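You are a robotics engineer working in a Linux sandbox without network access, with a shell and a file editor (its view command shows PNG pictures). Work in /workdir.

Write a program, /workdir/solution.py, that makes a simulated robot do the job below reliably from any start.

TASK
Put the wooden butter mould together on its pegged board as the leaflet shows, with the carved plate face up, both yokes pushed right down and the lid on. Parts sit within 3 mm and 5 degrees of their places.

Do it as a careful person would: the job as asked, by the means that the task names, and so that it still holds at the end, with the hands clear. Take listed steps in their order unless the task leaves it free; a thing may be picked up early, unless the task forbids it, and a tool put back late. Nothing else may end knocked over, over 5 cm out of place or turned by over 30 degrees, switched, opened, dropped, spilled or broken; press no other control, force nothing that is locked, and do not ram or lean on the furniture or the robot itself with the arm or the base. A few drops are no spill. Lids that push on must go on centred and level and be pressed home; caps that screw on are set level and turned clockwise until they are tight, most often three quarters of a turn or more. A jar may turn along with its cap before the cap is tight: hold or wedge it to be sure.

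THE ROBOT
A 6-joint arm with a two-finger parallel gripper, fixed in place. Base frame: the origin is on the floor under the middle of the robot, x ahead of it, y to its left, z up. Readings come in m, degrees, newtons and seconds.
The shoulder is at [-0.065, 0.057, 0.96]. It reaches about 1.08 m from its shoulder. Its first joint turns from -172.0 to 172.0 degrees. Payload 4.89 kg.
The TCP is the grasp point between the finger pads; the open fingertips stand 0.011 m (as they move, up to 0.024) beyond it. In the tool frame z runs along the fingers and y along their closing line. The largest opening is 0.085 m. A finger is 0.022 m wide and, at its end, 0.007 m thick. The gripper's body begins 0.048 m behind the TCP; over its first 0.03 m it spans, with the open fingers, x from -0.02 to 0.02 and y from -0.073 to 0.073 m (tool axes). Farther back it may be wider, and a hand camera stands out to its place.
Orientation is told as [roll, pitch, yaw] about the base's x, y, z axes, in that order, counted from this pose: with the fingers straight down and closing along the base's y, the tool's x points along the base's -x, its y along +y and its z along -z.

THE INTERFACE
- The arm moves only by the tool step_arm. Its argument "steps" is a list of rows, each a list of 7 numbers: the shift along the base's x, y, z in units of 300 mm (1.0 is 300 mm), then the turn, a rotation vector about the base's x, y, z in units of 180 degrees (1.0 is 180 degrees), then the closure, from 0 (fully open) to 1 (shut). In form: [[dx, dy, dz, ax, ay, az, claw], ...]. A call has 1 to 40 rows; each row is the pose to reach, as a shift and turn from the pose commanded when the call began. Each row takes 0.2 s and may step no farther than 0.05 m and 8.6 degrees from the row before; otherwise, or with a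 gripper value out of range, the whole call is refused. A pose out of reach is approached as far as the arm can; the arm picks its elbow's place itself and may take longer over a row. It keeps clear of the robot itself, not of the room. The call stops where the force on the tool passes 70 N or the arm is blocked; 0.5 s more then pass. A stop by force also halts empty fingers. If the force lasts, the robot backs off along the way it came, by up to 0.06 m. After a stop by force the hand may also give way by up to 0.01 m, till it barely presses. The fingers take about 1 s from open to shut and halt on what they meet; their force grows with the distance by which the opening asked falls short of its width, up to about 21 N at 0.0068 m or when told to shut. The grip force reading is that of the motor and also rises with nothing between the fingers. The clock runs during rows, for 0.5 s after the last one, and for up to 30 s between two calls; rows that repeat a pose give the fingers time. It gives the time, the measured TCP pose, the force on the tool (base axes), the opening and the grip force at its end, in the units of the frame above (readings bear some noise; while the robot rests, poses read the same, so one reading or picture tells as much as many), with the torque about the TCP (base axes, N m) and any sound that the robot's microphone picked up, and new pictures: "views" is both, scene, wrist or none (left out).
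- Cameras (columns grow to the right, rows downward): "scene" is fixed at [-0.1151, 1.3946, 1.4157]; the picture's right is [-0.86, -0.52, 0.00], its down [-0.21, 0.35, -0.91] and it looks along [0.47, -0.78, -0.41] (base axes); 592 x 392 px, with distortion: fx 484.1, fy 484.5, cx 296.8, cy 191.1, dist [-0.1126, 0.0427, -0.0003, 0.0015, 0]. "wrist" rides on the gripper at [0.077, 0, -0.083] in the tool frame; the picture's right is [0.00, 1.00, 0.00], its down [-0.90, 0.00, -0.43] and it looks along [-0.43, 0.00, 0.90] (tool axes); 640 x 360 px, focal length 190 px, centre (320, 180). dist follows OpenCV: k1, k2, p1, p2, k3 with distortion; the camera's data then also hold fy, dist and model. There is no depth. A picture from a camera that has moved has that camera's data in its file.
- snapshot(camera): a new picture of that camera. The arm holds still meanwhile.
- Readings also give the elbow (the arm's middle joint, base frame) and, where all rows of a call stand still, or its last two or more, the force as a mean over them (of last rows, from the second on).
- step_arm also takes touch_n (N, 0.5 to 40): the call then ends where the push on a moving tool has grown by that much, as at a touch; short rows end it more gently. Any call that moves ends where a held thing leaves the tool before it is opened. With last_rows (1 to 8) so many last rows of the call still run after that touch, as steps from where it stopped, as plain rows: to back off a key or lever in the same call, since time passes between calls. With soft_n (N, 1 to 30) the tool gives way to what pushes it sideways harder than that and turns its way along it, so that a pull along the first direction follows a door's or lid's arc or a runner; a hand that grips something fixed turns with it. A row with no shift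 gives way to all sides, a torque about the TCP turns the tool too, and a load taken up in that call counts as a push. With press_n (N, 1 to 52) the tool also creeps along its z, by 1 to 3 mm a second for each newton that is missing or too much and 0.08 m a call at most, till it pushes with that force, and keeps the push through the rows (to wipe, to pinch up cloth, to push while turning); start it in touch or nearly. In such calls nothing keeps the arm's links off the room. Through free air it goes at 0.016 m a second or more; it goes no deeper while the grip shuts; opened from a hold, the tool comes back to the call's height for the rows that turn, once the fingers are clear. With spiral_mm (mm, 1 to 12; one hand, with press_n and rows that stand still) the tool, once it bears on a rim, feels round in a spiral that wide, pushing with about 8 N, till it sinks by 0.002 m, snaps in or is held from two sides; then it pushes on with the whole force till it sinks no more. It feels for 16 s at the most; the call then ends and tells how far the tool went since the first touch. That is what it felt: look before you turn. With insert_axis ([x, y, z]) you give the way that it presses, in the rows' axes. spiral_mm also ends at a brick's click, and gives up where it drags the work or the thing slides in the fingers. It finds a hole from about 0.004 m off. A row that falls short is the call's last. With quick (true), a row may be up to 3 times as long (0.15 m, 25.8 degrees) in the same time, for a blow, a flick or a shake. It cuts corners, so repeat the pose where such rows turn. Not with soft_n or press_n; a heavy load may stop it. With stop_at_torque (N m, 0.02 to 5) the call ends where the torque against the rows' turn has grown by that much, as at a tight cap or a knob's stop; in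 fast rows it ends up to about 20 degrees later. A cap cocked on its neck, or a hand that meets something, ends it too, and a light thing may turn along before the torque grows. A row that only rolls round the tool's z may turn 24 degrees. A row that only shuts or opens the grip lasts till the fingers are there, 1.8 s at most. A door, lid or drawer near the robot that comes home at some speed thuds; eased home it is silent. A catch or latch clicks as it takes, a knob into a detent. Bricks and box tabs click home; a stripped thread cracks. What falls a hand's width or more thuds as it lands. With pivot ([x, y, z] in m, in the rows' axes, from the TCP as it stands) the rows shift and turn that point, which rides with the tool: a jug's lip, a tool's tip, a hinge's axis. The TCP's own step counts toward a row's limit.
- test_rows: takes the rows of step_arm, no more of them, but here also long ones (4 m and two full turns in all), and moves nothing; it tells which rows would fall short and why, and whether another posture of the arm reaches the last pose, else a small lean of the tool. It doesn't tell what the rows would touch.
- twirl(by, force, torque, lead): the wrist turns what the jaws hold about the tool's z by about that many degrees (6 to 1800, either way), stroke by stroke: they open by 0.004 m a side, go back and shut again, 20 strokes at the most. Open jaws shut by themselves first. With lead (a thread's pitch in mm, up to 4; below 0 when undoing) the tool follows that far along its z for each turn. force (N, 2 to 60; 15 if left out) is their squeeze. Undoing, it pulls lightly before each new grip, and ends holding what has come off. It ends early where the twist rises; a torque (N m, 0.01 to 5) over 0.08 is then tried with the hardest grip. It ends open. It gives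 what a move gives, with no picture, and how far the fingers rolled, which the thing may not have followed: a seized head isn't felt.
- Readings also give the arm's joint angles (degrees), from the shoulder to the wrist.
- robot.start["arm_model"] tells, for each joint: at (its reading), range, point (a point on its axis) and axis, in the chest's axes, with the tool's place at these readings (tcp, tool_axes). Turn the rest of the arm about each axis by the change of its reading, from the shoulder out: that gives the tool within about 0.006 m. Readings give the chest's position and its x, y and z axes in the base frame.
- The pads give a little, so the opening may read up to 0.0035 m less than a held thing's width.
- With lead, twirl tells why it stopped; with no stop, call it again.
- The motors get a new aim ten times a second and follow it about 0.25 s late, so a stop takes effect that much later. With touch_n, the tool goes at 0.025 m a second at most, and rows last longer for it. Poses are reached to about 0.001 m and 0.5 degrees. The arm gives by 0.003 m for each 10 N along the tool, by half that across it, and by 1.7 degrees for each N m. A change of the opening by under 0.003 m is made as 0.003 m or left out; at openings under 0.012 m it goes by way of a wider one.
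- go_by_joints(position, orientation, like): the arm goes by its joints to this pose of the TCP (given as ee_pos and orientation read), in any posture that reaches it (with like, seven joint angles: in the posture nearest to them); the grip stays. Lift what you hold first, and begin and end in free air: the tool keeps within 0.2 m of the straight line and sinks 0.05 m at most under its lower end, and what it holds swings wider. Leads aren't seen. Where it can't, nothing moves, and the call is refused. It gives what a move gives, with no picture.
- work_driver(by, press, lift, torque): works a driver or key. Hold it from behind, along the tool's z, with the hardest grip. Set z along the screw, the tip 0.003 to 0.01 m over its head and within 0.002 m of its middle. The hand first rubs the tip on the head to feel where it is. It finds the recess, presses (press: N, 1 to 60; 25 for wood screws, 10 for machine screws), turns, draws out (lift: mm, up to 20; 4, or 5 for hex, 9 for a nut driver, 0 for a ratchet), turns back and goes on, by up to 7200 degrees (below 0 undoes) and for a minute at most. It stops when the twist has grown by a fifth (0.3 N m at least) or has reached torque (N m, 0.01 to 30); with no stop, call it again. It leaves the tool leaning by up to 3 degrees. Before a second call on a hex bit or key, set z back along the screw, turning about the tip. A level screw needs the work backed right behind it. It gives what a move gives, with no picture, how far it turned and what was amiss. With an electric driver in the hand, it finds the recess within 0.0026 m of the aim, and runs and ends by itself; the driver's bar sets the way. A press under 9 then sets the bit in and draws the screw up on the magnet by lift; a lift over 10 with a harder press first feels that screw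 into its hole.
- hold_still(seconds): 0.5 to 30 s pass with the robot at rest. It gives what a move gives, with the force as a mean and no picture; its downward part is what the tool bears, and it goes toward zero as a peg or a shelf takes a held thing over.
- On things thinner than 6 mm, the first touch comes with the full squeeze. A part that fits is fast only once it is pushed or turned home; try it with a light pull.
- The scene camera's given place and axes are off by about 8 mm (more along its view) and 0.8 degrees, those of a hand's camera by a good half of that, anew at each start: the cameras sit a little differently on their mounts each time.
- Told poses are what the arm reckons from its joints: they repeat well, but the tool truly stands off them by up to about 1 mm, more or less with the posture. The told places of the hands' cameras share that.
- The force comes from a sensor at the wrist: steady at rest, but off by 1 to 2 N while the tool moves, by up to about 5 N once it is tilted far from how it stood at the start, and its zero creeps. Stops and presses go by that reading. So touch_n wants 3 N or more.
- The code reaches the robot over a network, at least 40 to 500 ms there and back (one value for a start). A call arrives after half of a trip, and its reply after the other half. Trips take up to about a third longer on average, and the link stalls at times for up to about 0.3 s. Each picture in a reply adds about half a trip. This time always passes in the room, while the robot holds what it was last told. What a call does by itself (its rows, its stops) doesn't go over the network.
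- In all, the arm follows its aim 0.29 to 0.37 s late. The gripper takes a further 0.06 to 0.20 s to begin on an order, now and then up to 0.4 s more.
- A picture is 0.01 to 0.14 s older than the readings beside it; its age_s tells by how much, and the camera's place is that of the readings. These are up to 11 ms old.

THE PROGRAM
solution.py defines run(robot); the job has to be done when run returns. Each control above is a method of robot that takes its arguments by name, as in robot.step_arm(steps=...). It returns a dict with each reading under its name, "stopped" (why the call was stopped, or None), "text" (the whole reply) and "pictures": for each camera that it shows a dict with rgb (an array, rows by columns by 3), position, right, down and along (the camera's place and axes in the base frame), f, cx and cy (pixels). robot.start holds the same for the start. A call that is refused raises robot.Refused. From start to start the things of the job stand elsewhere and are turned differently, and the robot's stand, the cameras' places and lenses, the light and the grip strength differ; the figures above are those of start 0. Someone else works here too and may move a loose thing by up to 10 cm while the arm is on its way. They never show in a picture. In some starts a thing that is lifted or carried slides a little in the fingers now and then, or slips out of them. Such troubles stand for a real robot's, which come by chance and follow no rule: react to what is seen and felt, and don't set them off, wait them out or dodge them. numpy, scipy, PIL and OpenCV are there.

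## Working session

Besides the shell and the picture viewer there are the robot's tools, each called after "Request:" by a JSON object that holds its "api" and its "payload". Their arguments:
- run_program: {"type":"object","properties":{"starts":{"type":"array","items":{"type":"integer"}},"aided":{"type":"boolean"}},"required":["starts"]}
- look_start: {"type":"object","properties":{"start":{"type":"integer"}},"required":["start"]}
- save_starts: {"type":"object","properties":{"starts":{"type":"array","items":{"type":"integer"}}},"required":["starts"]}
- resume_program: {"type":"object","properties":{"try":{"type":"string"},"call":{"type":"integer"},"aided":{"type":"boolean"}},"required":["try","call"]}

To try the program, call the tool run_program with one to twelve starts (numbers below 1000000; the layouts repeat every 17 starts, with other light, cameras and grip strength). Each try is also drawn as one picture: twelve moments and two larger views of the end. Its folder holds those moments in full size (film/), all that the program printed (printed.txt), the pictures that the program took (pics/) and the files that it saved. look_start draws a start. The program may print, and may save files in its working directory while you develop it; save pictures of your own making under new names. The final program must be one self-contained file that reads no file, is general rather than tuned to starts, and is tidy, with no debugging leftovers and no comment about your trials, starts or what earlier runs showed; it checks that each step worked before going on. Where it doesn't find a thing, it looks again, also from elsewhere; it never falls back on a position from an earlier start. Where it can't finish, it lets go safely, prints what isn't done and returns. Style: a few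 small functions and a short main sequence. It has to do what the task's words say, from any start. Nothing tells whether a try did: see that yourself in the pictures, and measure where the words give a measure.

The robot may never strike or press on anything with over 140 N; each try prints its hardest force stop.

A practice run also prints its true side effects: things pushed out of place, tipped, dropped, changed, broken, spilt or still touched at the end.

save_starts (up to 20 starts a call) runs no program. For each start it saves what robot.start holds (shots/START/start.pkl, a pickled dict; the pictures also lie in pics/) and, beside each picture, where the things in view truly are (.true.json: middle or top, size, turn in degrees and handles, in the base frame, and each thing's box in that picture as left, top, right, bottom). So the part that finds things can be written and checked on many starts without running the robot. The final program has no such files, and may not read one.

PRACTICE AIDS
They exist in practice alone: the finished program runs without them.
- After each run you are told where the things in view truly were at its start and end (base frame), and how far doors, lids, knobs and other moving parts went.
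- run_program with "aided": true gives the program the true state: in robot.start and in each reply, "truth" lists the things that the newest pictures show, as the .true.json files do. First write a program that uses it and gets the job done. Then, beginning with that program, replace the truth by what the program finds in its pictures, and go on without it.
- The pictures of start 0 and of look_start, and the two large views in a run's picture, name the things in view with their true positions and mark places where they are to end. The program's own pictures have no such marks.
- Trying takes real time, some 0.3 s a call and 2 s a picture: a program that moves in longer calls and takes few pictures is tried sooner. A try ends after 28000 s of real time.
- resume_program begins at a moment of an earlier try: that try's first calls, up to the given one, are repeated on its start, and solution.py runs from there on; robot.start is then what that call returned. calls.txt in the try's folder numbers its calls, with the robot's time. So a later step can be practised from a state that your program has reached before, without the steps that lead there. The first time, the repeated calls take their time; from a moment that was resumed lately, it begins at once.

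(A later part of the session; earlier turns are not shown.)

```bash
cd /workdir; grep -v -e ' fit ' -e 'creep' -e yaw runs/011_start0/trace.txt | cut -c1-160 | head -150
```

```text
     slid -0.01 [ 0.   0.1 -0.2  0.3 -0.2 -0. ]
     in hand [0.3, 0.71, 24.84] [0.0, -0.18, 0.07]
     slid 0.02 [ 0.1  0.  -0.1  0.2 -0.2 -0. ]
     in hand [0.33, 0.7, 24.82] [0.0, -0.16, 0.11]
     short -0.08 True [-0.1, 0.2, 0.3] [0.0, -0.02, 0.02]
     off 0.34 -0.56 -0.10 0.25 -0.11 -0.02
     slid 0.01 [ 0.1  0.1 -1.1  0.2 -0.1 -0. ]
     in hand [0.03, 0.68, 71.99] [-0.0, 0.19, -0.01]
     slid 0.02 [ 0.1  0.1 -1.4  0.2 -0.1 -0. ]
     in hand [0.01, 0.74, 72.02] [-0.0, 0.19, -0.03]
     short -0.31 True [0.1, 0.5, 0.5] [0.05, -0.07, 0.01]
     off -0.02 0.77 -0.16 0.32 -0.04 0.03
     off 0.40 -0.41 -0.18 0.36 -0.20 0.00
     slid 0.05 [ 0.   0.2 -3.4  0.2 -0.2 -0.1]
     in hand [-0.43, 0.71, 75.48] [0.01, 0.29, 0.06]
     slid 0.01 [-0.   0.1  1.   0.   0.   0. ]
     in hand [-0.43, 0.68, 75.46] [0.01, 0.29, 0.09]
     short -3.61 False [-0.1, 0.5, 1.7] [0.02, -0.06, 0.0]
     off 0.64 -0.83 -0.26 -0.39 -0.06 -0.05
     off -0.16 0.70 -0.26 0.35 0.00 0.04
     off 0.56 -0.69 -0.22 0.32 0.13 0.01
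     slid 0.01 [ 0.7 -0.6 -1.2  0.   0.1 -0. ]
     in hand [-0.64, 0.55, 66.58] [-0.0, -0.1, 0.05]
     slid 0.01 [ 0.3 -0.3 -1.   0.1  0.1  0. ]
     in hand [-0.94, 0.6, 66.58] [-0.0, -0.1, 0.06]
     short 0.16 True [0.7, 0.2, 0.5] [0.0, 0.08, 0.01]
     off -0.29 0.78 -0.65 0.29 -0.26 0.36
     off 0.79 -0.88 -0.35 -0.45 -0.08 -0.05
     off -0.40 0.35 -0.38 0.32 0.03 -0.17
     off 0.54 -0.63 -0.67 -0.20 -0.27 0.16
     slid 0.0 [ 0.4 -0.3 -0.7  0.1  0.1 -0. ]
     in hand [-0.22, 0.43, 67.19] [0.0, 0.2, 0.04]
     slid 0.0 [ 0.2 -0.1 -0.6  0.1  0.2 -0. ]
     in hand [-0.35, 0.46, 67.2] [0.0, 0.2, 0.05]
     short 0.15 True [0.1, 0.8, 0.8] [-0.07, -0.04, 0.01]
     off 0.54 -0.69 -0.38 -0.03 -0.14 0.27
     off -0.63 0.96 -0.50 0.36 0.10 0.33
     off 0.72 -1.18 -0.21 -0.65 -0.02 -0.01
     off -0.48 0.35 -0.30 0.30 -0.01 -0.09
     off 0.45 -0.79 -0.57 0.07 -0.20 -0.06
     slid 0.02 [ 0.4 -0.3 -0.8 -0.4 -0.5 -0.1]
     in hand [-0.8, 0.47, 50.85] [0.0, -0.1, 0.09]
     slid 0.0 [ 0.4 -0.4 -0.8 -0.5 -0.5 -0.1]
     in hand [-0.77, 0.53, 50.87] [0.0, -0.09, 0.16]
     short 11.78 True [-0.2, 0.7, 0.7] [-0.11, -0.05, -0.01]
     short -0.02 True [0.5, 0.7, 0.6] [-0.09, 0.01, 0.01]
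     pressed -0.24 True [0.3, 0.5, 1.2] [-0.01, -0.04, 0.0]
     off 0.03 0.50 -0.60 -0.05 -0.01 0.11
     off 0.75 -0.44 -0.05 0.00 0.17 0.20
     off -0.63 0.39 -0.62 0.03 0.13 0.32
     off 0.47 -0.91 -0.03 -0.63 0.00 -0.05
     off -0.39 0.33 -0.16 0.38 0.18 -0.13
     off 0.42 -0.67 -0.41 -0.00 0.22 -0.21
     slid -0.0 [ 0.2 -0.1 -0.1 -0.3 -0.3 -0. ]
     in hand [-0.25, 0.69, 50.06] [0.0, -0.01, 0.05]
     slid -0.0 [ 0.1 -0.1  0.1 -0.3 -0.3 -0. ]
     in hand [-0.32, 0.72, 50.04] [0.0, -0.01, 0.04]
     short 11.62 True [0.0, 0.5, 0.4] [-0.04, -0.01, 0.0]
     short -0.08 True [-0.3, 0.2, 0.4] [-0.08, -0.01, 0.0]
     pressed -0.53 True [-0.5, -0.4, 3.1] [-0.02, 0.04, -0.01]
     off -0.72 -1.14 -0.06 -0.67 -0.29 0.30
     off -0.06 1.08 -0.48 -0.06 0.05 0.13
     off 1.20 -0.79 -0.07 -0.38 -0.26 0.17
     off -0.68 0.64 -0.49 0.06 -0.12 0.27
     off 0.76 -0.81 -0.13 -0.60 -0.01 -0.07
     off -0.68 0.16 -0.06 0.26 0.01 -0.08
     off 0.67 -0.47 -0.13 0.30 0.19 -0.20
     slid -0.0 [-0.1  0.  -0.   0.2 -0.1  0.1]
     in hand [0.02, 0.68, 53.66] [0.0, 0.01, 0.26]
     slid -0.0 [ 0.   0.  -0.1  0.1 -0.1 -0. ]
     in hand [-0.06, 0.66, 53.69] [0.0, 0.02, 0.27]
     short 0.54 True [-0.6, 0.0, 0.2] [0.0, -0.07, -0.01]
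     pressed -0.46 True [-0.4, 0.1, 1.9] [-0.06, 0.01, -0.02]
     off 0.88 -0.92 0.09 -0.19 -0.06 0.01
     off -0.84 -1.36 -0.34 -0.40 -0.08 0.19
     off 0.16 1.11 -0.63 0.06 -0.05 0.20
     off 0.80 -0.53 -0.49 -0.26 -0.15 -0.07
     off -0.95 -0.16 -0.39 -0.44 0.10 -0.18
missing 0
calls 263 pictures 63 robot time 539.8 cpu 26
```

```bash
cd /workdir; ls; ls dev runs; wc -l dev/p*.py dev/hooks.py; cat dev/build.sh; cat dev/p1_core.py
```

```text
dev
m0.png
m1.png
pics
runs
shots
solution.py
start0
z.png
dev:
base.py
build.sh
cal5.pkl
collect.py
exp1.py
hooks.py
m1.py
m2.py
meas.py
mont.py
mos.py
p1_core.py
p2_vision.py
p3_arm.py
p4_bench.py
p5_job.py
show.py
t1.py
t2.py
t3.py
t4.py

runs:
002_start1
003_start12
004_start5
005_start5
006_start0
006_start1
006_start2
006_start3
006_start4
006_start5
006_start6
006_start7
006_start8
007_start5
008_start5
009_start0
010_start0
011_start0
  103 dev/p1_core.py
  429 dev/p2_vision.py
  135 dev/p3_arm.py
  191 dev/p4_bench.py
  426 dev/p5_job.py
   49 dev/hooks.py
 1333 total
cd /workdir; cat dev/p1_core.py dev/p2_vision.py dev/p3_arm.py dev/p4_bench.py dev/p5_job.py $1 dev/hooks.py > solution.py; python3 -c "import solution"
"""Assemble the wooden butter mould on its pegged board.

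Every part is a small solid model that is fitted to the edges in the wrist
camera's pictures: on the table, in the hand and on the mould.  Lengths are in
metres (millimetres in the models) and poses are 4 x 4 matrices.
"""
import contextlib
import itertools

import cv2
import numpy as np
from scipy.spatial.transform import Rotation

MM = 0.001
UP = np.array([0.0, 0.0, 1.0])
FINGERS_DOWN = np.diag([-1.0, 1.0, -1.0])
FULL_OPENING = 0.085
TABLE_GUESS = 0.74


class Trouble(Exception):
    """A step did not work."""


class Lost(Trouble):
    """Something is not where it was thought to be."""


# ---------------------------------------------------------------- poses

def pose(position=(0, 0, 0), rotation=np.eye(3)):
    matrix = np.eye(4)
    matrix[:3, :3], matrix[:3, 3] = rotation, position
    return matrix


def turn(axis, degrees):
    return Rotation.from_euler(axis, degrees, degrees=True).as_matrix()


def from_rotvec(vector):
    return Rotation.from_rotvec(vector).as_matrix()


def to_rotvec(rotation):
    return Rotation.from_matrix(rotation).as_rotvec()


def inverse(matrix):
    return pose(-matrix[:3, :3].T @ matrix[:3, 3], matrix[:3, :3].T)


def apply(matrix, points):
    return np.asarray(points) @ matrix[:3, :3].T + matrix[:3, 3]


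def raised(matrix, height):
    return pose(UP * height) @ matrix


def nudge(six):
    """The small motion given by a shift and a rotation vector."""
    return pose(six[:3], from_rotvec(six[3:]))


def difference(a, b):
    """Shift and rotation vector, in base axes, that lead from pose a to pose b."""
    return np.r_[b[:3, 3] - a[:3, 3], to_rotvec(b[:3, :3] @ a[:3, :3].T)]


def spread(x, y, z, about_x, about_y, about_z):
    """How far a pose may be off, from millimetres and degrees."""
    return np.r_[np.array([x, y, z]) * MM, np.radians([about_x, about_y, about_z])]


def unit(vectors):
    return vectors / np.maximum(np.linalg.norm(vectors, axis=-1, keepdims=True), 1e-12)


def wrapped(degrees):
    return (degrees + 180) % 360 - 180


def heading(vector):
    return np.degrees(np.arctan2(vector[1], vector[0]))


def lean_and_yaw(rotation):
    """Split a tool orientation into a lean (rotation vector) and a yaw (degrees)."""
    axis = np.cross(-UP, rotation[:, 2])
    lean = unit(axis) * np.arctan2(np.linalg.norm(axis), -rotation[2, 2])
    return lean, heading((from_rotvec(-lean) @ rotation @ FINGERS_DOWN)[:, 0])


def tool_rotation(yaw, forward=0.0):
    """Fingers down at this yaw, then swung forward, away from the camera's side."""
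    return turn("z", yaw) @ turn("y", -forward) @ FINGERS_DOWN


def fingertip(opening):
    """How far the fingertips stand beyond the TCP."""
    return np.sqrt(0.0571 ** 2 - (opening / 2 - 0.0049) ** 2) - 0.0323
```

```bash
cd /workdir; cat dev/p2_vision.py
```

```text
# ---------------------------------------------------------------- models

def box(half_length, half_width, bottom, top, x=0.0, y=0.0):
    return np.array([[x - half_length, y - half_width, bottom], [x + half_length, y + half_width, top]]) * MM


def lattice(*coordinates):
    return np.stack(np.meshgrid(*coordinates, indexing="ij"), -1)


def skin_of(boxes, pitch):
    """Points all over the faces of these boxes."""
    points = []
    for low, high in boxes:
        grid = lattice(*[np.linspace(a, b, int((b - a) / pitch) + 2) for a, b in zip(low, high)])
        points.append(grid[((grid == low) | (grid == high)).any(-1)])
    return np.vstack(points)


class Shape:
    """Boxes less cuts, with x the long way and z up.  Bumps are round bits without sharp edges."""

    def __init__(self, colour, solids, cuts=(), bumps=(), pitch=0.005):
        planes = [np.unique([b[:, axis] for b in [*solids, *cuts]]) for axis in range(3)]
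        centres = lattice(*[(p[1:] + p[:-1]) / 2 for p in planes])
        filled = np.zeros(centres.shape[:3], bool)
        for index, (low, high) in enumerate([*solids, *cuts]):
            filled[((centres > low) & (centres < high)).all(-1)] = index < len(solids)
        cells = np.stack([lattice(*[p[:-1] for p in planes]), lattice(*[p[1:] for p in planes])], -2)
        self.colour = colour
        self.boxes = np.array([*cells[filled], *bumps])
        self.bounds = np.array([[p[0] for p in planes], [p[-1] for p in planes]])
        self.size = self.bounds[1] - self.bounds[0]
        self.centre = self.bounds.mean(0)
        self.symmetric = bool((filled == filled[::-1, ::-1]).all() and np.allclose(planes[1], -planes[1][::-1]))
        self.skin = skin_of([*solids, *bumps], pitch)
        self.middles, self.spans, self.faces = map(np.array, zip(*self.edge_pieces(planes, filled)))

    def distance(self, points):
        """The least distance of these points from the shape's outer box."""
        beyond = np.maximum(self.skin.min(0) - points, points - self.skin.max(0))
        return np.linalg.norm(np.maximum(beyond, 0), axis=1).min()

    @staticmethod
    def edge_pieces(planes, filled):
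        """Short pieces of the outside edges: middle, span and the normals of their two faces."""
        for a, b, c in ((0, 1, 2), (1, 2, 0), (2, 0, 1)):
            cell = np.pad(filled, 1).transpose(a, b, c)[1:-1]
            around = np.stack([cell[:, :-1, :-1], cell[:, :-1, 1:], cell[:, 1:, :-1], cell[:, 1:, 1:]], -1)
            for i, j, k in np.argwhere(around.sum(-1) == 1):
                start, length = planes[a][i], planes[a][i + 1] - planes[a][i]
                corner, axes = around[i, j, k].argmax(), np.eye(3)[[a, b, c]]
                faces = axes[1:] * [[1 - 2 * (corner // 2)], [1 - 2 * (corner % 2)]]
                count = round(length / np.clip(length / 4, 0.005, 0.009))
                for n in range(count):
                    middle = np.array([start + (n + 0.5) * length / count, planes[b][j], planes[c][k]]) @ axes
                    yield middle, axes[0] * length / count, faces


BOTH = (-1, 1)
BEVEL = 0.8 * MM
BOARD = Shape("pale", [box(130, 65, 0, 22)], [box(113.7, 6.7, 12, 22, y=34 * s) for s in BOTH],
              [box(4, 4, 22, 30, x=48 * s) for s in BOTH])
PLATE = Shape("pale", [box(64, 27, 0, 16)])
SIDE = Shape("pale", [box(113, 6, 0, 72)],
             [box(6.7, 2.6, 0, 72, x=71 * s, y=3.4) for s in BOTH] + [box(7.7, 6, 60, 72, x=94 * s) for s in BOTH])
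END = Shape("pale", [box(32.5, 6, 0, 62)])
YOKE = Shape("red", [box(54, 7, 0, 38)], [box(6.7, 7, 0, 12, x=34 * s) for s in BOTH])
LID = Shape("pale", [box(64, 27, 0, 12), box(74, 40, 12, 19)], bumps=[box(15, 15, 19, 50)])
LONG_HOLDER = Shape("wood", [box(125, 50, 0, 22)])
SHORT_HOLDER = Shape("wood", [box(50, 45, 0, 22)])
LEAFLET = Shape("white", [box(210, 96, 0, 2)], pitch=0.015,
                bumps=[box(210, 96 - 16 * n, 44 * n, 44 * n + 44, y=16 * n) for n in range(6)])


class Thing:
    def __init__(self, name, shape, place=np.eye(4)):
        self.name, self.shape, self.pose = name, shape, place
        self.found = self.handled = False

    @property
    def centre(self):
        return apply(self.pose, self.shape.centre)

    @property
    def skin(self):
        return apply(self.pose, self.shape.skin)

    @property
    def level_frame(self):
        """Axes at the centre with z up and x along one of the thing's level edges."""
        edge = self.pose[:3, int(abs(self.pose[2, 0]) > 0.7)]
        return pose(self.centre, turn("z", heading(edge)))

    def encloses(self, point):
        point = apply(inverse(self.pose), point)
        return ((point > self.shape.boxes[:, 0] - MM) & (point < self.shape.boxes[:, 1] + MM)).all(1).any()

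    def hides(self, points, eye):
        """Which of the points this thing hides from the eye."""
        back = inverse(self.pose)
        points = apply(back, points)
        rays = unit(apply(back, eye) - points) + 1e-9
        hidden = np.zeros(len(points), bool)
        near = np.linalg.norm(np.cross(self.shape.centre - points, rays), axis=1) < np.linalg.norm(self.shape.size)
        depths = (self.shape.boxes - points[near, None, None]) / rays[near, None, None]
        enter, leave = depths.min(2).max(-1), depths.max(2).min(-1)
        hidden[near] = (leave > np.maximum(enter, 0) + 0.3 * MM).any(1)
        return hidden


def hand_slabs(opening):
    """The hand as rounded slabs, mirrored in y: x from, x to, (y, z) of both ends, radius."""
    h, t = opening / 2 / MM, fingertip(opening) / MM
    crank = np.radians(39 - 46 * opening / FULL_OPENING)
    knuckle = 30.6 + 31.7 * np.cos(crank), -83 + 31.7 * np.sin(crank)
    return MM * np.array([[-11, 11, h + 3.7, t - 3.7, h + 3.7, t - 36, 3.7],
                          [-8, 8, h + 8, t - 20, h + 8, t - 44, 6],
                          [-13.5, 13.5, h + 8, t - 44.6, h + 26, t - 50.6, 6],
                          [-19.5, 19.5, h + 7.8, t - 44.6, 12.7, -76.6, 6],
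                          [-13.5, 13.5, h + 26, t - 50.6, *knuckle, 6.5],
                          [-20, 20, 0, -68, 15, -68, 20],
                          [-60, 40, 0, -120, 0, -280, 40],
                          [40, 100, 0, -100, 5, -100, 25]])


def slab_points(slab):
    x0, x1, y0, z0, y1, z1, radius = slab
    return np.array([[x, y + radius * np.cos(a), z + radius * np.sin(a)] for x in (x0, x1)
                     for y, z in ((y0, z0), (y1, z1)) for a in np.arange(8) * np.pi / 4])


def hand_distance(points, opening):
    """The least distance of these points, in the tool's frame, from the hand."""
    points = points[np.argsort(np.linalg.norm(points - [0.02, 0, -0.05], axis=1))[:6000]]
    x, profile, gaps = points[:, 0], np.c_[np.abs(points[:, 1]), points[:, 2]], []
    for x0, x1, y0, z0, y1, z1, radius in hand_slabs(opening):
        line, offsets = np.array([y1 - y0, z1 - z0]), profile - [y0, z0]
        beside = np.linalg.norm(offsets - np.outer(np.clip(offsets @ line / (line @ line), 0, 1), line), axis=1)
        gaps.append(np.hypot(np.maximum(np.maximum(x0 - x, x - x1), 0), np.maximum(beside - radius, 0)).min())
    return min(gaps)


# ---------------------------------------------------------------- pictures

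def camera_pose(picture):
    axes = np.array([picture["right"], picture["down"], picture["along"]]).T
    return pose(picture["position"], Rotation.from_matrix(axes).as_matrix())


class View:
    """One wrist picture.  The mount is a shared, growing correction of the camera's told place."""

    def __init__(self, picture, tool, opening, mount):
        rgb = cv2.GaussianBlur(picture["rgb"].astype(np.float32), (0, 0), 0.6)
        self.image = np.dstack([rgb, 2 * (rgb[..., 0] - rgb[..., 1])])
        self.told = camera_pose(picture)
        self.focal, self.middle = picture["f"], np.array([picture["cx"], picture["cy"]]) - 0.5
        self.tool, self.opening, self.mount = tool, opening, mount
        self.clear = self.beside_the_hand()

    @property
    def camera(self):
        return self.told @ self.mount

    def project(self, points):
        local = apply(inverse(self.camera), points)
        return (local[..., :2] / np.maximum(local[..., 2:], 1e-3) * self.focal + self.middle).astype(np.float32)

    def beside_the_hand(self):
        """Mask of the pixels that neither the hand nor the picture's border spoils."""
        mask = np.zeros(self.image.shape[:2], np.float32)
        mask[3:-3, 3:-3] = 1
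        for slab, side in itertools.product(hand_slabs(self.opening)[:6], BOTH):
            self.blank(mask, apply(self.tool, slab_points(slab) * [1, side, 1]))
        calibrated = not np.allclose(self.mount, np.eye(4))
        return cv2.erode(mask, np.ones((5, 5) if calibrated else (31, 31)), borderValue=1) * mask

    def sample(self, layer, points):
        return cv2.remap(layer, self.project(points), None, cv2.INTER_LINEAR)

    def blank(self, mask, points):
        """Clear the mask inside the outline of these points."""
        if len(points):
            outline = self.project(points).clip(-5000, 5000).round().astype(np.int32)
            cv2.fillConvexPoly(mask, cv2.convexHull(outline), 0)

    def coloured(self, colour):
        """Mask of one class of colours, balanced on the grey body of the hand."""
        red, green, blue = np.log(self.image[..., :3] + 4).transpose(2, 0, 1)
        hand = np.s_[-22:-4, 290:350]
        redness, warmth = red - green - (red - green)[hand].mean(), red - blue - (red - blue)[hand].mean()
        table = cv2.blur(redness, (3, 3)) < -0.1
        brightness = green - np.median(green[table]) if table.any() else green - green.mean()
        wood = (warmth > 0.2) & (redness > 0)
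        return {"table": table, "wood": wood, "red": wood & (redness > 0.27),
                "pale": wood & (redness < 0.33) & (brightness > -0.35),
                "white": ~table & (brightness > 0)}[colour].astype(np.float32)


# ---------------------------------------------------------------- fitting models to edges

class Edges:
    """The visible edge pieces of some things in one view, and the picture's edges across each."""

    STEP = 0.25

    def __init__(self, view, things, others):
        eye = view.camera[:3, 3]
        corners = np.vstack([apply(t.pose, t.shape.middles) for t in things])
        spans = np.vstack([t.shape.spans @ t.pose[:3, :3].T for t in things])
        faces = np.vstack([t.shape.faces @ t.pose[:3, :3].T for t in things])
        facing = np.einsum("nfk,nk->nf", faces, unit(eye - corners))
        crease = facing.min(1) > 0
        rounding = unit(np.einsum("nfk,nf->nk", faces, np.where(crease[:, None], 1, np.abs(facing[:, ::-1]))))
        points = corners + BEVEL * (rounding - faces.sum(1))
        ends = np.stack([points - 0.35 * spans, points + 0.35 * spans], 1)
        along = np.diff(view.project(ends), axis=1)[:, 0]
        seen = (facing.max(1) > 0) & (~crease | (facing.min(1) > 0.12)) & (np.linalg.norm(along, axis=1) > 1)
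        seen &= view.sample(view.clear, ends).min(1) > 0.9
        for thing in [*things, *others]:
            seen[seen] = ~thing.hides(corners[seen], eye)
        self.view, self.points, self.along = view, points[seen], along[seen]
        self.pixels = view.project(self.points)
        self.across = unit(self.along[:, ::-1] * [-1, 1])
        self.weights = np.where(crease[seen], 0.4, 1.0) * np.minimum(np.linalg.norm(self.along, axis=1) / 3, 1)
        self.local = apply(inverse(view.camera), self.points)
        slant = (self.across * self.local[:, :2]).sum(1) / self.local[:, 2]
        self.gradient = np.c_[self.across, -slant] * view.focal / self.local[:, 2:]

    def by_motion(self, frame):
        """Pixels across each piece for small motions of the things in this frame."""
        gradient = self.gradient @ self.view.camera[:3, :3].T @ frame[:3, :3]
        return np.hstack([gradient, np.cross(apply(inverse(frame), self.points), gradient)])

    def by_mount(self):
        return -np.hstack([self.gradient, np.cross(self.local, self.gradient)])

    def peaks(self, reach):
        """Strength (0 to 1) of the picture's edges at offsets up to reach pixels across each piece."""
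        offsets = np.arange(-reach - 0.5, reach + 0.6, self.STEP)
        line = self.pixels[:, None] + offsets[:, None] * self.across[:, None]
        profile = np.mean([cv2.remap(self.view.image, (line + t * self.along[:, None]).astype(np.float32), None,
                                     cv2.INTER_CUBIC, borderMode=cv2.BORDER_REPLICATE)
                           for t in np.linspace(-0.5, 0.5, 5)], axis=0)
        slope = cv2.blur(np.linalg.norm(profile[:, 4:] - profile[:, :-4], axis=2), (3, 1))
        peak = (slope >= cv2.dilate(slope, np.ones((1, 7)))) & (slope > 0.4 * cv2.dilate(slope, np.ones((1, 25))))
        return peak * slope ** 2 / (slope ** 2 + 70)


def gather(edges, reach):
    """Offsets, and edge strengths and weights of the pieces, over several views."""
    strengths = np.vstack([e.peaks(reach) for e in edges])
    return np.linspace(-reach, reach, strengths.shape[1]), strengths, np.concatenate([e.weights for e in edges])


def visible_edges(views, things, others):
    return [e for e in (Edges(view, things, others) for view in views) if len(e.points)]


def roam(edges, slopes, sigma):
    """The motion, within about sigma, that lays most pieces on edges: an annealed random search."""
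    blur = np.median(np.linalg.norm(slopes * sigma, axis=1))
    reach = int(np.clip(2.5 * np.percentile(np.linalg.norm(slopes * sigma, axis=1), 80), 3, 45))
    offsets, strengths, weights = gather(edges, reach)
    scaled, rng = slopes * sigma, np.random.default_rng(0)
    rarity = (scaled @ np.linalg.inv(scaled.T @ scaled + np.eye(len(sigma))) * scaled).sum(1)
    weights, chosen = weights * np.sqrt(rarity + 1e-6), rng.permutation(len(weights))[:250]
    strengths, weights, slopes = strengths[chosen] * weights[chosen, None], weights[chosen], slopes[chosen]
    elite, scale = np.zeros((1, len(sigma))), 1.0
    while True:
        width = max(0.8, 0.25 * blur * scale)
        merit = np.zeros_like(strengths)
        for size in (0.5, 1.0, 1.6):
            merit += cv2.dilate(strengths, np.ones((1, 1 + 2 * int(size * width / Edges.STEP))))
        merit[:, [0, -1]] = 0
        strides = rng.normal(size=(2500, len(sigma))) * sigma * scale
        strides[:1000] *= np.eye(len(sigma))[rng.choice(np.flatnonzero(sigma), 1000)] / scale
        tries = np.vstack([elite, elite[rng.integers(len(elite), size=2500)] + strides])
        index = np.clip((tries @ slopes.T + reach) / Edges.STEP + 0.5, 0, len(offsets) - 1).astype(int)
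        score = merit[np.arange(len(weights)), index].sum(1) / weights.sum() / 3
        score -= 0.003 * ((tries / (sigma + 1e-9)) ** 2).sum(1)
        elite = tries[np.argsort(-score)[:40]]
        if blur * scale < 1:
            return elite[0]
        scale *= 0.55


def settle(edges, slopes, sigma, moved):
    """Robust least squares on the nearest edges, with a prior that counts the motion so far."""
    offsets, strengths, weights = gather(edges, 4)
    scaled, change = slopes * sigma, np.zeros(len(sigma))
    for width in (1.5, 1.0, 0.7, 0.5):
        misses = offsets - (scaled @ change)[:, None]
        merit = strengths / (1 + (misses / width) ** 2) ** 2
        trust = merit.max(1) * weights / 0.7 ** 2
        change = np.linalg.solve(scaled.T * trust @ scaled + np.eye(len(sigma)),
                                 scaled.T @ (trust * offsets[merit.argmax(1)]) - moved / (sigma + 1e-9))
    return change * sigma


def support(views, things, others, unseen=0.0):
    """The share of the visible edge pieces that lie on edges of the pictures."""
    edges = visible_edges(views, things, others)
    if sum(len(e.points) for e in edges) < 10:
        return unseen
    offsets, strengths, weights = gather(edges, 4)
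    return float(np.average((strengths * np.exp(-(offsets / 1.4) ** 4)).max(1), weights=weights))


def fit(views, things, others, sigma, frame=None, mount_sigma=np.zeros(6)):
    """Move the things as one body (and the camera's mount, if free) onto the edges.  Gives the support."""
    frame = things[0].level_frame if frame is None else frame
    sigma, moved = np.r_[sigma, mount_sigma], np.zeros(12)
    for breadth in (1.0, 0.8, 0.25, None, None):
        edges = visible_edges(views, things, others)
        if not edges:
            return 0.0
        slopes = np.vstack([np.hstack([e.by_motion(frame), e.by_mount()]) for e in edges])
        change = roam(edges, slopes, sigma * breadth) if breadth else settle(edges, slopes, sigma, moved)
        moved += change
        motion = frame @ nudge(change[:6]) @ inverse(frame)
        for thing in things:
            thing.pose = motion @ thing.pose
        views[0].mount[:] = views[0].mount @ nudge(change[6:])
    return support(views, things, others)


# ---------------------------------------------------------------- searching

class Table:
    """The table top, with x pointing away from the robot."""

    def __init__(self, views, base, height=TABLE_GUESS):
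        grid = lattice(*[np.arange(-1.7, 1.7, 0.01)] * 2, [height])[:, :, 0]
        green = sum(view.sample(view.coloured("table") * view.clear, grid) for view in views) > 0.5
        green = cv2.morphologyEx(green.astype(np.uint8), cv2.MORPH_OPEN, np.ones((5, 5)))
        count, labels, stats, _ = cv2.connectedComponentsWithStats(green)
        if count < 2:
            raise Trouble("the table is not in view")
        top = grid[labels == 1 + stats[1:, cv2.CC_STAT_AREA].argmax()]
        middle, size, yaw = cv2.minAreaRect(top[:, :2].astype(np.float32))
        yaw += 90 * (size[0] > size[1])
        yaw += 180 * (turn("z", yaw)[:2, 0] @ (middle - base[:2]) < 0)
        self.pose, self.half = pose([*middle, height], turn("z", yaw)), np.sort(size) / 2
        self.height, self.yaw, self.middle = height, yaw, top.mean(0)
        stand = base[:2] + 0.25 * np.array(list(itertools.product(BOTH, BOTH)))
        self.room = cv2.convexHull(np.vstack([top[:, :2], stand]).astype(np.float32))

    def inset(self, point):
        """How far a point is inside the space between the robot and the table's far edges, where no wall can be."""
        return cv2.pointPolygonTest(self.room, tuple(point[:2].tolist()), True)

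    def corners(self):
        return apply(self.pose, lattice(*np.outer(self.half, BOTH), [0]).reshape(-1, 3))


def locate_leaflet(views, table):
    """The pose in which a leaning sheet covers the most white and has the most table beside it."""
    sheet = lattice(np.linspace(-0.19, 0.19, 7), [0], np.linspace(0.015, 0.2, 5)).reshape(-1, 3)
    border = np.vstack([sheet[:5] - [0.04, 0, 0], sheet[-5:] + [0.04, 0, 0], sheet[::5] - [0, 0.03, 0.015]])
    points = np.vstack([sheet, border])
    points[:, 1] += 0.73 * points[:, 2] - 0.096
    white, green = [[v.coloured(colour) * v.clear for v in views] for colour in ("white", "table")]
    rng, scale = np.random.default_rng(0), np.array([0.4, 0.5, 2.0])
    elite = np.array([[*table.pose[:2, 3], 0]])
    for _ in range(9):
        tries = elite[rng.integers(len(elite), size=4000)] + rng.normal(size=(4000, 3)) * scale
        rotations = Rotation.from_euler("z", tries[:, 2]).as_matrix()
        places = points @ rotations.transpose(0, 2, 1) + np.c_[tries[:, :2], np.full(4000, table.height)][:, None]
        score = sum(view.sample(w - g, places[:, :len(sheet)]).mean(1) + view.sample(g, places[:, len(sheet):]).mean(1)
                    for view, w, g in zip(views, white, green))
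        elite, scale = tries[np.argsort(-score)[:40]], scale * 0.5
    return pose([*elite[0, :2], table.height], turn("z", np.degrees(elite[0, 2])))


def outlines(views, others, colour, size, height, region, count=4, cell=0.003):
    """The likeliest places (x, y, yaw) of a level rectangle of this colour and size at this height."""
    (x0, y0), (x1, y1) = region[:, :2].min(0), region[:, :2].max(0)
    grid = lattice(np.arange(x0, x1, cell), np.arange(y0, y1, cell), [height])[:, :, 0]
    ridges, filled, seen = 0j, 0.0, 0.3
    for view in views:
        clear = view.clear.copy()
        for skin in (other.skin for other in others):
            view.blank(clear, skin[skin[:, 2] > height - 4 * MM])
        clear = cv2.erode(view.sample(clear, grid), np.ones((3, 3)))
        image = view.sample(view.image, grid)
        slope = cv2.Sobel(image, -1, 0, 1, scale=1 / 8) + 1j * cv2.Sobel(image, -1, 1, 0, scale=1 / 8)
        ridges = ridges + clear * (slope ** 2).sum(2) / ((np.abs(slope) ** 2).sum(2) + 100)
        filled = filled + clear * view.sample(view.coloured(colour), grid)
        seen = seen + clear
    ridges, filled = (ridges / seen).astype(np.complex64), (filled / seen).astype(np.float32)
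    radius = int(np.hypot(*size) / 2 / cell) + 3
    window = lattice(*[np.arange(-radius, radius + 1) * cell] * 2)
    best, best_yaw = np.full(filled.shape, -1.0), np.zeros(filled.shape)
    for yaw in np.arange(0, 180, min(8, np.degrees(3.5 * cell / max(size)))):
        beyond = np.abs(window @ turn("z", yaw)[:2, :2]) - np.array(size) / 2
        ends, flanks = [(np.exp(-(beyond[..., a] / cell / 1.2) ** 2) * (beyond[..., 1 - a] < 0)) for a in (0, 1)]
        inside = (beyond.max(-1) < -cell / 2).astype(float)
        border = 0.4 * ends / ends.sum() - 0.6 * flanks / flanks.sum()
        score = cv2.filter2D((ridges * np.exp(-2j * np.radians(yaw))).real.astype(np.float32), -1, border)
        score += 0.6 * cv2.filter2D(filled, -1, inside / inside.sum())
        best_yaw[score > best], best = yaw, np.maximum(score, best)
    peaks = np.argwhere((best == cv2.dilate(best, np.ones((9, 9)))) & (best > 0.45))
    return [(*grid[i, j, :2], best_yaw[i, j]) for i, j in sorted(peaks, key=lambda p: -best[tuple(p)])[:count]]


def shift_group(things, lead_pose):
    """Move the things as one body until the first has this pose."""
    motion = lead_pose @ inverse(things[0].pose)
    for thing in things:
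        thing.pose = motion @ thing.pose


def search(views, things, others, region, rests, count=4):
    """Put the things where they fit best in the region.  Rests are the first one's possible (rotation, floor)."""
    shape, best = things[0].shape, (0.0, things[0].pose)
    for rotation, floor in rests:
        size = np.abs(rotation @ shape.size)
        for x, y, yaw in outlines(views, others, shape.colour, size[:2], floor + size[2], region, count):
            for flip in (0, 180)[:1 + (len(things) > 1 or not shape.symmetric)]:
                shift_group(things, pose([x, y, floor + size[2] / 2], turn("z", yaw + flip) @ rotation)
                            @ pose(-shape.centre))
                score = fit(views, things, others, spread(8, 10, 0.5, 0, 0, 4))
                if score > best[0] and not any(other.encloses(things[0].centre) for other in others):
                    best = score, things[0].pose
    shift_group(things, best[1])
    return best[0]
```

```bash
cd /workdir; cat dev/p3_arm.py dev/p4_bench.py
```

```text
# ---------------------------------------------------------------- the arm

class Arm:
    """Straight moves to absolute poses, and the arm's reach."""

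    JOINTS = [0, 1, 3, 4, 5, 6]

    def __init__(self, robot):
        self.robot = robot
        model = robot.start["arm_model"]
        chest = pose(robot.start["chest position"], np.array(robot.start["chest axes"]).T)
        self.points = apply(chest, model["point"])[self.JOINTS]
        self.axes = np.array(model["axis"])[self.JOINTS] @ chest[:3, :3].T
        self.home_joints = np.array(model["at"])[self.JOINTS]
        self.limits = np.array(model["range"])[self.JOINTS] + np.array([[5], [5], [14], [5], [5], [4]]) * [1, -1]
        self.base = self.points[0] * [1, 1, 0]
        self.claw = 0.0
        self.read(robot.start)
        self.home = self.aim = self.tool

    def read(self, reply):
        self.reply = reply
        self.tool = pose(reply["ee_pos"], turn("xyz", reply["orientation"]) @ FINGERS_DOWN)
        self.joints = np.array(reply["joint angles"])[self.JOINTS]
        self.opening = reply["grip_width"]

    def outward(self, position):
        return unit((position - self.base) * [1, 1, 0])

    def forward(self, joints):
        """The tool's pose, and the joints' axes and places, at these joint angles."""
        motion, axes, points = np.eye(4), [], []
        for point, axis, angle in zip(self.points, self.axes, np.radians(joints - self.home_joints)):
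            axes.append(motion[:3, :3] @ axis)
            points.append(apply(motion, point))
            rotation = cv2.Rodrigues(unit(axis) * angle)[0]
            motion = motion @ pose(point - rotation @ point, rotation)
        return motion @ self.home, np.array(axes), np.array(points)

    def solve(self, goal):
        """Joint angles for a tool pose, or None where it is out of easy reach."""
        swing = heading(self.outward(goal[:3, 3])) - 12
        joints = np.array([swing, 25, 90, 115, 90, swing - lean_and_yaw(goal[:3, :3])[1]], float)
        for _ in range(20):
            tool, axes, points = self.forward(joints)
            error = difference(tool, goal)
            if np.abs(error).max() < 3e-4:
                joints[5] = wrapped(joints[5])
                inside = (joints > self.limits[:, 0]) & (joints < self.limits[:, 1])
                return joints if inside.all() and 25 < joints[4] < 155 else None
            rates = np.hstack([np.cross(axes, tool[:3, 3] - points), axes])
            change = np.degrees(np.linalg.solve(rates @ rates.T + 1e-4 * np.eye(6), rates @ error))
            joints += change * min(1, 25 / np.abs(change).max())
        return None

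    def within_reach(self, goal):
        """The goal, drawn towards the middle of the arm's range as far as need be."""
        way = self.outward(goal[:3, 3]) * np.sign(0.55 - np.linalg.norm((goal[:3, 3] - self.base)[:2]))
        drawn = (pose(way * distance) @ goal for distance in np.arange(0, 0.3, 0.02))
        return next((p for p in drawn if self.solve(p) is not None), None)

    def path(self, start, goal, step):
        """Poses from the start to the goal, turning the way that the wrist allows."""
        (lean0, yaw0), (lean1, yaw1) = lean_and_yaw(start[:3, :3]), lean_and_yaw(goal[:3, :3])
        swing = wrapped(heading(self.outward(goal[:3, 3])) - heading(self.outward(start[:3, 3])))
        twist = wrapped(yaw1 - yaw0)
        if abs(twist) + abs(swing) > 5:
            rolls = [self.solve(end) for end in (start, goal)]
            rolls = [self.joints[5] if joints is None else joints[5] for joints in rolls]
            twist += 360 * round((swing + rolls[0] - rolls[1] - twist) / 360)
        shift = goal[:3, 3] - start[:3, 3]
        angle = np.hypot(twist, np.degrees(np.linalg.norm(lean1 - lean0)))
        count = int(max(1, np.ceil(np.linalg.norm(shift) / step), np.ceil(angle / 7)))
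        return [pose(start[:3, 3] + t * shift,
                     from_rotvec(lean0 + t * (lean1 - lean0)) @ tool_rotation(yaw0 + t * twist))
                for t in np.linspace(0, 1, count + 1)[1:]]

    def follow(self, poses, settle=1, **options):
        """Go through these poses.  Tells whether the arm got to the last one unhindered."""
        while poses:
            batch, poses = poses[:22], poses[22:]
            rows = [[*(difference(self.aim, p) / np.repeat([0.3, np.pi], 3)).tolist(), self.claw] for p in batch]
            self.read(self.robot.step_arm(steps=rows + rows[-1:] * (0 if poses else settle), **options))
            line = unit(batch[-1][:3, 3] - self.aim[:3, 3])
            if "out of reach" in self.reply["text"] or (self.reply["stopped"] and "touch_n" not in options):
                self.aim = self.tool
                return False
            if self.reply["stopped"]:
                self.aim = pose(line * (line @ (self.tool[:3, 3] - batch[-1][:3, 3]))) @ batch[-1]
                return False
            self.aim = batch[-1]
        return True

    def go(self, poses, settle=1):
        if not self.follow(poses, settle):
            raise Trouble(f"the arm stopped short ({self.reply['stopped'] or 'out of reach'})")

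    def move(self, goal, step=0.04, settle=1):
        self.go(self.path(self.aim, goal, step), settle)

    def feel(self, goal, force=5.0, step=0.005):
        """Go slowly towards the goal.  Tells whether the tool touched something."""
        touched = not self.follow(self.path(self.aim, goal, step), settle=0, touch_n=force)
        if touched and "as was asked" not in (self.reply["stopped"] or ""):
            raise Trouble(f"the arm stopped short ({self.reply['stopped'] or 'out of reach'})")
        return touched

    def true_up(self, goal, tolerance):
        """Bring the tool's yaw within this many degrees of the goal's.  Tiny turns only work with a run-up."""
        bias = 0.0
        for attempt in range(8):
            error = np.degrees(difference(self.tool, goal)[5])
            trace("yaw", round(error, 2))
            if abs(error) < tolerance:
                return
            bias += 0.4 * error * (attempt > 0)
            self.go([pose(self.aim[:3, 3], turn("z", angle) @ goal[:3, :3])
                     for angle in (bias + 1.5 * BOTH[attempt % 2], bias)])

    def land(self, goal, tip, run_up):
        """Bring this point of the tool exactly over its goal.  Tiny shifts only work with a run-up."""
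        aim = pose(goal[:3, 3], self.aim[:3, :3])
        for attempt in range(7):
            error = (apply(goal, tip) - apply(self.tool, tip)) * [1, 1, 0]
            trace("creep", np.r_[error, difference(self.tool, goal)[3:]])
            if attempt and np.linalg.norm(error) < (0.2 + 0.03 * attempt) * MM:
                return
            aim = pose(error * (0, 0.9, 0.6)[min(attempt, 2)]) @ aim
            self.go([pose(run_up) @ aim, aim])

    def grip(self, opening):
        self.claw = float(np.clip(1 - opening / FULL_OPENING, 0, 1))
        self.follow([self.aim], settle=2)


# ---------------------------------------------------------------- the bench

GOOD_FIT = 0.72
SLIGHTLY = spread(1, 1, 0.3, 0, 0, 0.6)
SOMEWHAT = spread(5, 5, 0.5, 0, 0, 3)
HOLDER_FLOOR = 0.010
PARTS_TOP = 0.10


def filled_holder(name, shape, holder, yaw):
    """Two like parts standing face to face in their holder."""
    twins = [Thing(name, shape, pose(rotation=turn("z", yaw + flip)) @ pose([0, -0.029, HOLDER_FLOOR]))
             for flip in (0, 180)]
    return twins + [Thing("holder", holder)]


class Bench:
    """The robot and what it knows of the table.  Things that move together form a group."""

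    def __init__(self, robot):
        self.robot, self.arm, self.mount = robot, Arm(robot), np.eye(4)
        self.views = [View(robot.start["pictures"]["wrist"], self.arm.tool, self.arm.opening, self.mount)]
        self.camera_in_hand = inverse(self.arm.tool) @ self.views[0].told
        self.table = Table(self.views, self.arm.base)
        self.mould, self.leaflet = [Thing("board", BOARD)], Thing("leaflet", LEAFLET)
        self.groups = [self.mould, [Thing("lid", LID)], [Thing("plate", PLATE)],
                       filled_holder("long side", SIDE, LONG_HOLDER, 0), filled_holder("end", END, SHORT_HOLDER, 90),
                       [Thing("yoke", YOKE)], [Thing("yoke", YOKE)]]
        self.held, self.in_hand = None, None

    def others(self, *things):
        """All things whose places are known, but for these."""
        return [t for t in [self.leaflet, *itertools.chain(*self.groups)] if t.found and t not in things]

    def set_apart(self, thing):
        for group in self.groups:
            group[:] = [t for t in group if t is not thing]
        self.groups = [group for group in self.groups if group] + [[thing]]

    def look(self):
        picture = self.robot.snapshot(camera="wrist")["pictures"]["wrist"]
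        view = View(picture, camera_pose(picture) @ inverse(self.camera_in_hand), self.arm.opening, self.mount)
        if self.held:
            self.held.pose = view.tool @ self.in_hand
        trace("view", view)
        return view

    def refit(self, views, things, sigma, **options):
        score = fit(views, things, self.others(*things), sigma, **options)
        trace("fit", things, score)
        return score

    # ------------------------------------------------------------ keeping clear

    def gap(self, tool, opening, ignore=(), load=None):
        """The least distance from the hand, and from a load (shape, pose in the hand), to the things."""
        near = [t.skin for t in self.others(self.held, *ignore) if np.linalg.norm(t.centre - tool[:3, 3]) < 0.55]
        points = apply(inverse(tool), np.vstack([*near, UP * 9]))
        gap = hand_distance(points, opening)
        return min(gap, load[0].distance(apply(inverse(load[1]), points))) if load else gap

    def headroom(self, tool, opening, load=None):
        """How high the lowest point of the hand, or of its load, is above the table."""
        points = np.vstack([slab_points(slab) * [1, side, 1] for slab in hand_slabs(opening) for side in BOTH])
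        points = np.vstack([points, apply(load[1], load[0].skin)]) if load else points
        return apply(tool, points)[:, 2].min() - self.table.height

    def wrist_is_clear(self, tool):
        """Whether the arm reaches this pose with its wrist clear of walls, table and leaflet."""
        joints = self.arm.solve(tool)
        if joints is None:
            return False
        wrist = np.vstack([self.arm.forward(joints)[2][3:], apply(tool, [0, 0, -0.24])])
        things = np.vstack([t.skin[::7] for t in self.others(self.held)] + [UP * 9])
        return (min(self.table.inset(point) for point in wrist) > 0.05 and wrist[:, 2].min() > self.table.height + 0.08
                and np.linalg.norm(things[:, None] - wrist, axis=2).min() > 0.075)

    @property
    def load(self):
        return (self.held.shape, self.in_hand) if self.held else None

    def is_free(self, tool, margin=0.015):
        return self.gap(tool, self.arm.opening, load=self.load) > margin

    def travel(self, goal, step=0.04):
        """Go up, across above the parts and down to the goal."""
        arm = self.arm
        for headroom in PARTS_TOP + np.arange(0.012, 0.25, 0.03):
            ends = [arm.within_reach(raised(p, max(0, headroom - self.headroom(p, arm.opening, self.load))))
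                    for p in (arm.aim, goal)]
            if any(end is None for end in ends):
                break
            across = arm.path(*ends, step)
            if all(self.headroom(p, arm.opening, self.load) > PARTS_TOP and self.is_free(p) for p in across[::2]):
                return arm.go(arm.path(arm.aim, ends[0], step) + across + arm.path(ends[1], goal, step), settle=2)
        raise Trouble("there is no clear way for the hand")

    def look_from(self, goals):
        """Pictures from those of these poses that are reachable and clear."""
        views = []
        for goal in map(self.arm.within_reach, goals):
            if goal is not None and self.is_free(goal, 0.025) and self.wrist_is_clear(goal):
                self.travel(goal)
                views.append(self.look())
        return views

    # ------------------------------------------------------------ finding things

    def survey(self, round_number=0):
        """Pictures of the whole table, from other places in each round."""
        table, twist = self.table, (0, 45, -45)[round_number % 3]
        height = 0.32 + 0.06 * bool(self.held)
        spots = [(-0.14, 0.27), (-0.14, 0), (-0.14, -0.27), (0.08, -0.27), (0.08, 0), (0.08, 0.27)]
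        spots = [apply(table.pose, [x - 0.08 * bool(twist), y, height]) for x, y in spots]
        if np.linalg.norm(spots[-1] - self.arm.aim[:3, 3]) < np.linalg.norm(spots[0] - self.arm.aim[:3, 3]):
            spots.reverse()
        return self.look_from(pose(spot, tool_rotation(table.yaw + twist)) for spot in spots)

    def find_table(self):
        arm = self.arm
        arm.move(raised(arm.aim, max(0, TABLE_GUESS + 0.32 - arm.aim[2, 3])))
        for twist in (0, 60, -60):
            middle = self.table.middle
            self.views += self.look_from([pose(middle + 0.32 * UP, tool_rotation(heading(arm.outward(middle)) + twist))])
            self.table = Table(self.views, arm.base)

    def calibrate(self, views):
        """Find the camera's true mount and the table's height from views all round the board."""
        board = self.mould[0]
        azimuth = heading(self.arm.outward(board.centre)) - 12
        angles = ((0, 0, 0.26), (-90, 0, 0.21), (-90, 25, 0.23), (0, 25, 0.23), (90, 25, 0.23), (90, 0, 0.21))
        close = self.look_from(self.aimed_at(board.centre, azimuth + yaw, *rest) for yaw, *rest in angles)
        if len(close) < 3 or self.refit(close, self.mould, spread(8, 8, 3, 0, 0, 2),
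                                        mount_sigma=spread(4, 4, 6, 0.5, 0.5, 0.5)) < GOOD_FIT:
            self.mount[:] = np.eye(4)
            return False
        for view in close + views:
            view.clear = view.beside_the_hand()
        seen = [view for view in views if support([view], self.mould, []) > 0.5]
        self.refit(close + seen, self.mould, spread(1, 1, 1, 0, 0, 0.5), mount_sigma=spread(1, 1, 1, 0.3, 0.3, 0.3))
        self.table = Table(self.views + views, self.arm.base, board.pose[2, 3])
        return True

    def aimed_at(self, target, yaw, forward, distance):
        """A tool pose from which the target shows above the fingers."""
        rotation = tool_rotation(yaw, forward)
        return pose(target - rotation @ (self.camera_in_hand[:3, 3] + distance * np.array([-0.31, 0, 0.95])), rotation)

    def get_bearings(self):
        """Find the table, the leaflet and the board, and calibrate the camera on the board."""
        self.find_table()
        for round_number in range(3):
            views = self.survey(round_number)
            self.leaflet.pose, self.leaflet.found = locate_leaflet(views, self.table), True
            score = search(views, self.mould, [self.leaflet], self.table.corners(), [(np.eye(3), self.table.height)], 2)
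            if score > 0.4 and self.calibrate(views):
                self.mould[0].found = True
                return views
        raise Trouble("the board was not found")

    def find(self, views, group, fallen):
        """Search the table for a group.  A single part may also have fallen over."""
        lead, height = group[0], self.table.height
        in_holder = lead.shape in (SIDE, END)
        rests = [(np.eye(3), height + HOLDER_FLOOR)] * in_holder
        if len(group) == 1 or not in_holder:
            rests += [(np.eye(3), height)]
        score = search(views, group, self.others(*group), self.table.corners(), rests)
        if score < 0.85 and fallen and len(group) == 1 and group is not self.mould:
            rests += [(turn(axis, angle), height) for axis, angle in (("x", 90), ("x", -90), ("y", 90), ("x", 180))]
            score = search(views, group, self.others(*group), self.table.corners(), rests)
        trace("fit", group, score)
        return score > GOOD_FIT

    def take_stock(self, views=None):
        """Check where all things are, and search for those that are new or have moved."""
        for round_number in range(3):
            views = views if views and not round_number else self.survey(round_number)
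            for group in self.groups:
                if group[0].found and group[0] is not self.held:
                    found = self.refit(views, group, SOMEWHAT) > GOOD_FIT
                    for thing in group:
                        thing.found = found
            for group in [group for group in self.groups if not group[0].found]:
                found = self.find(views, group, fallen=round_number > 0 or group[0].handled)
                for thing in group:
                    thing.found = found
            if all(group[0].found for group in self.groups):
                return
```

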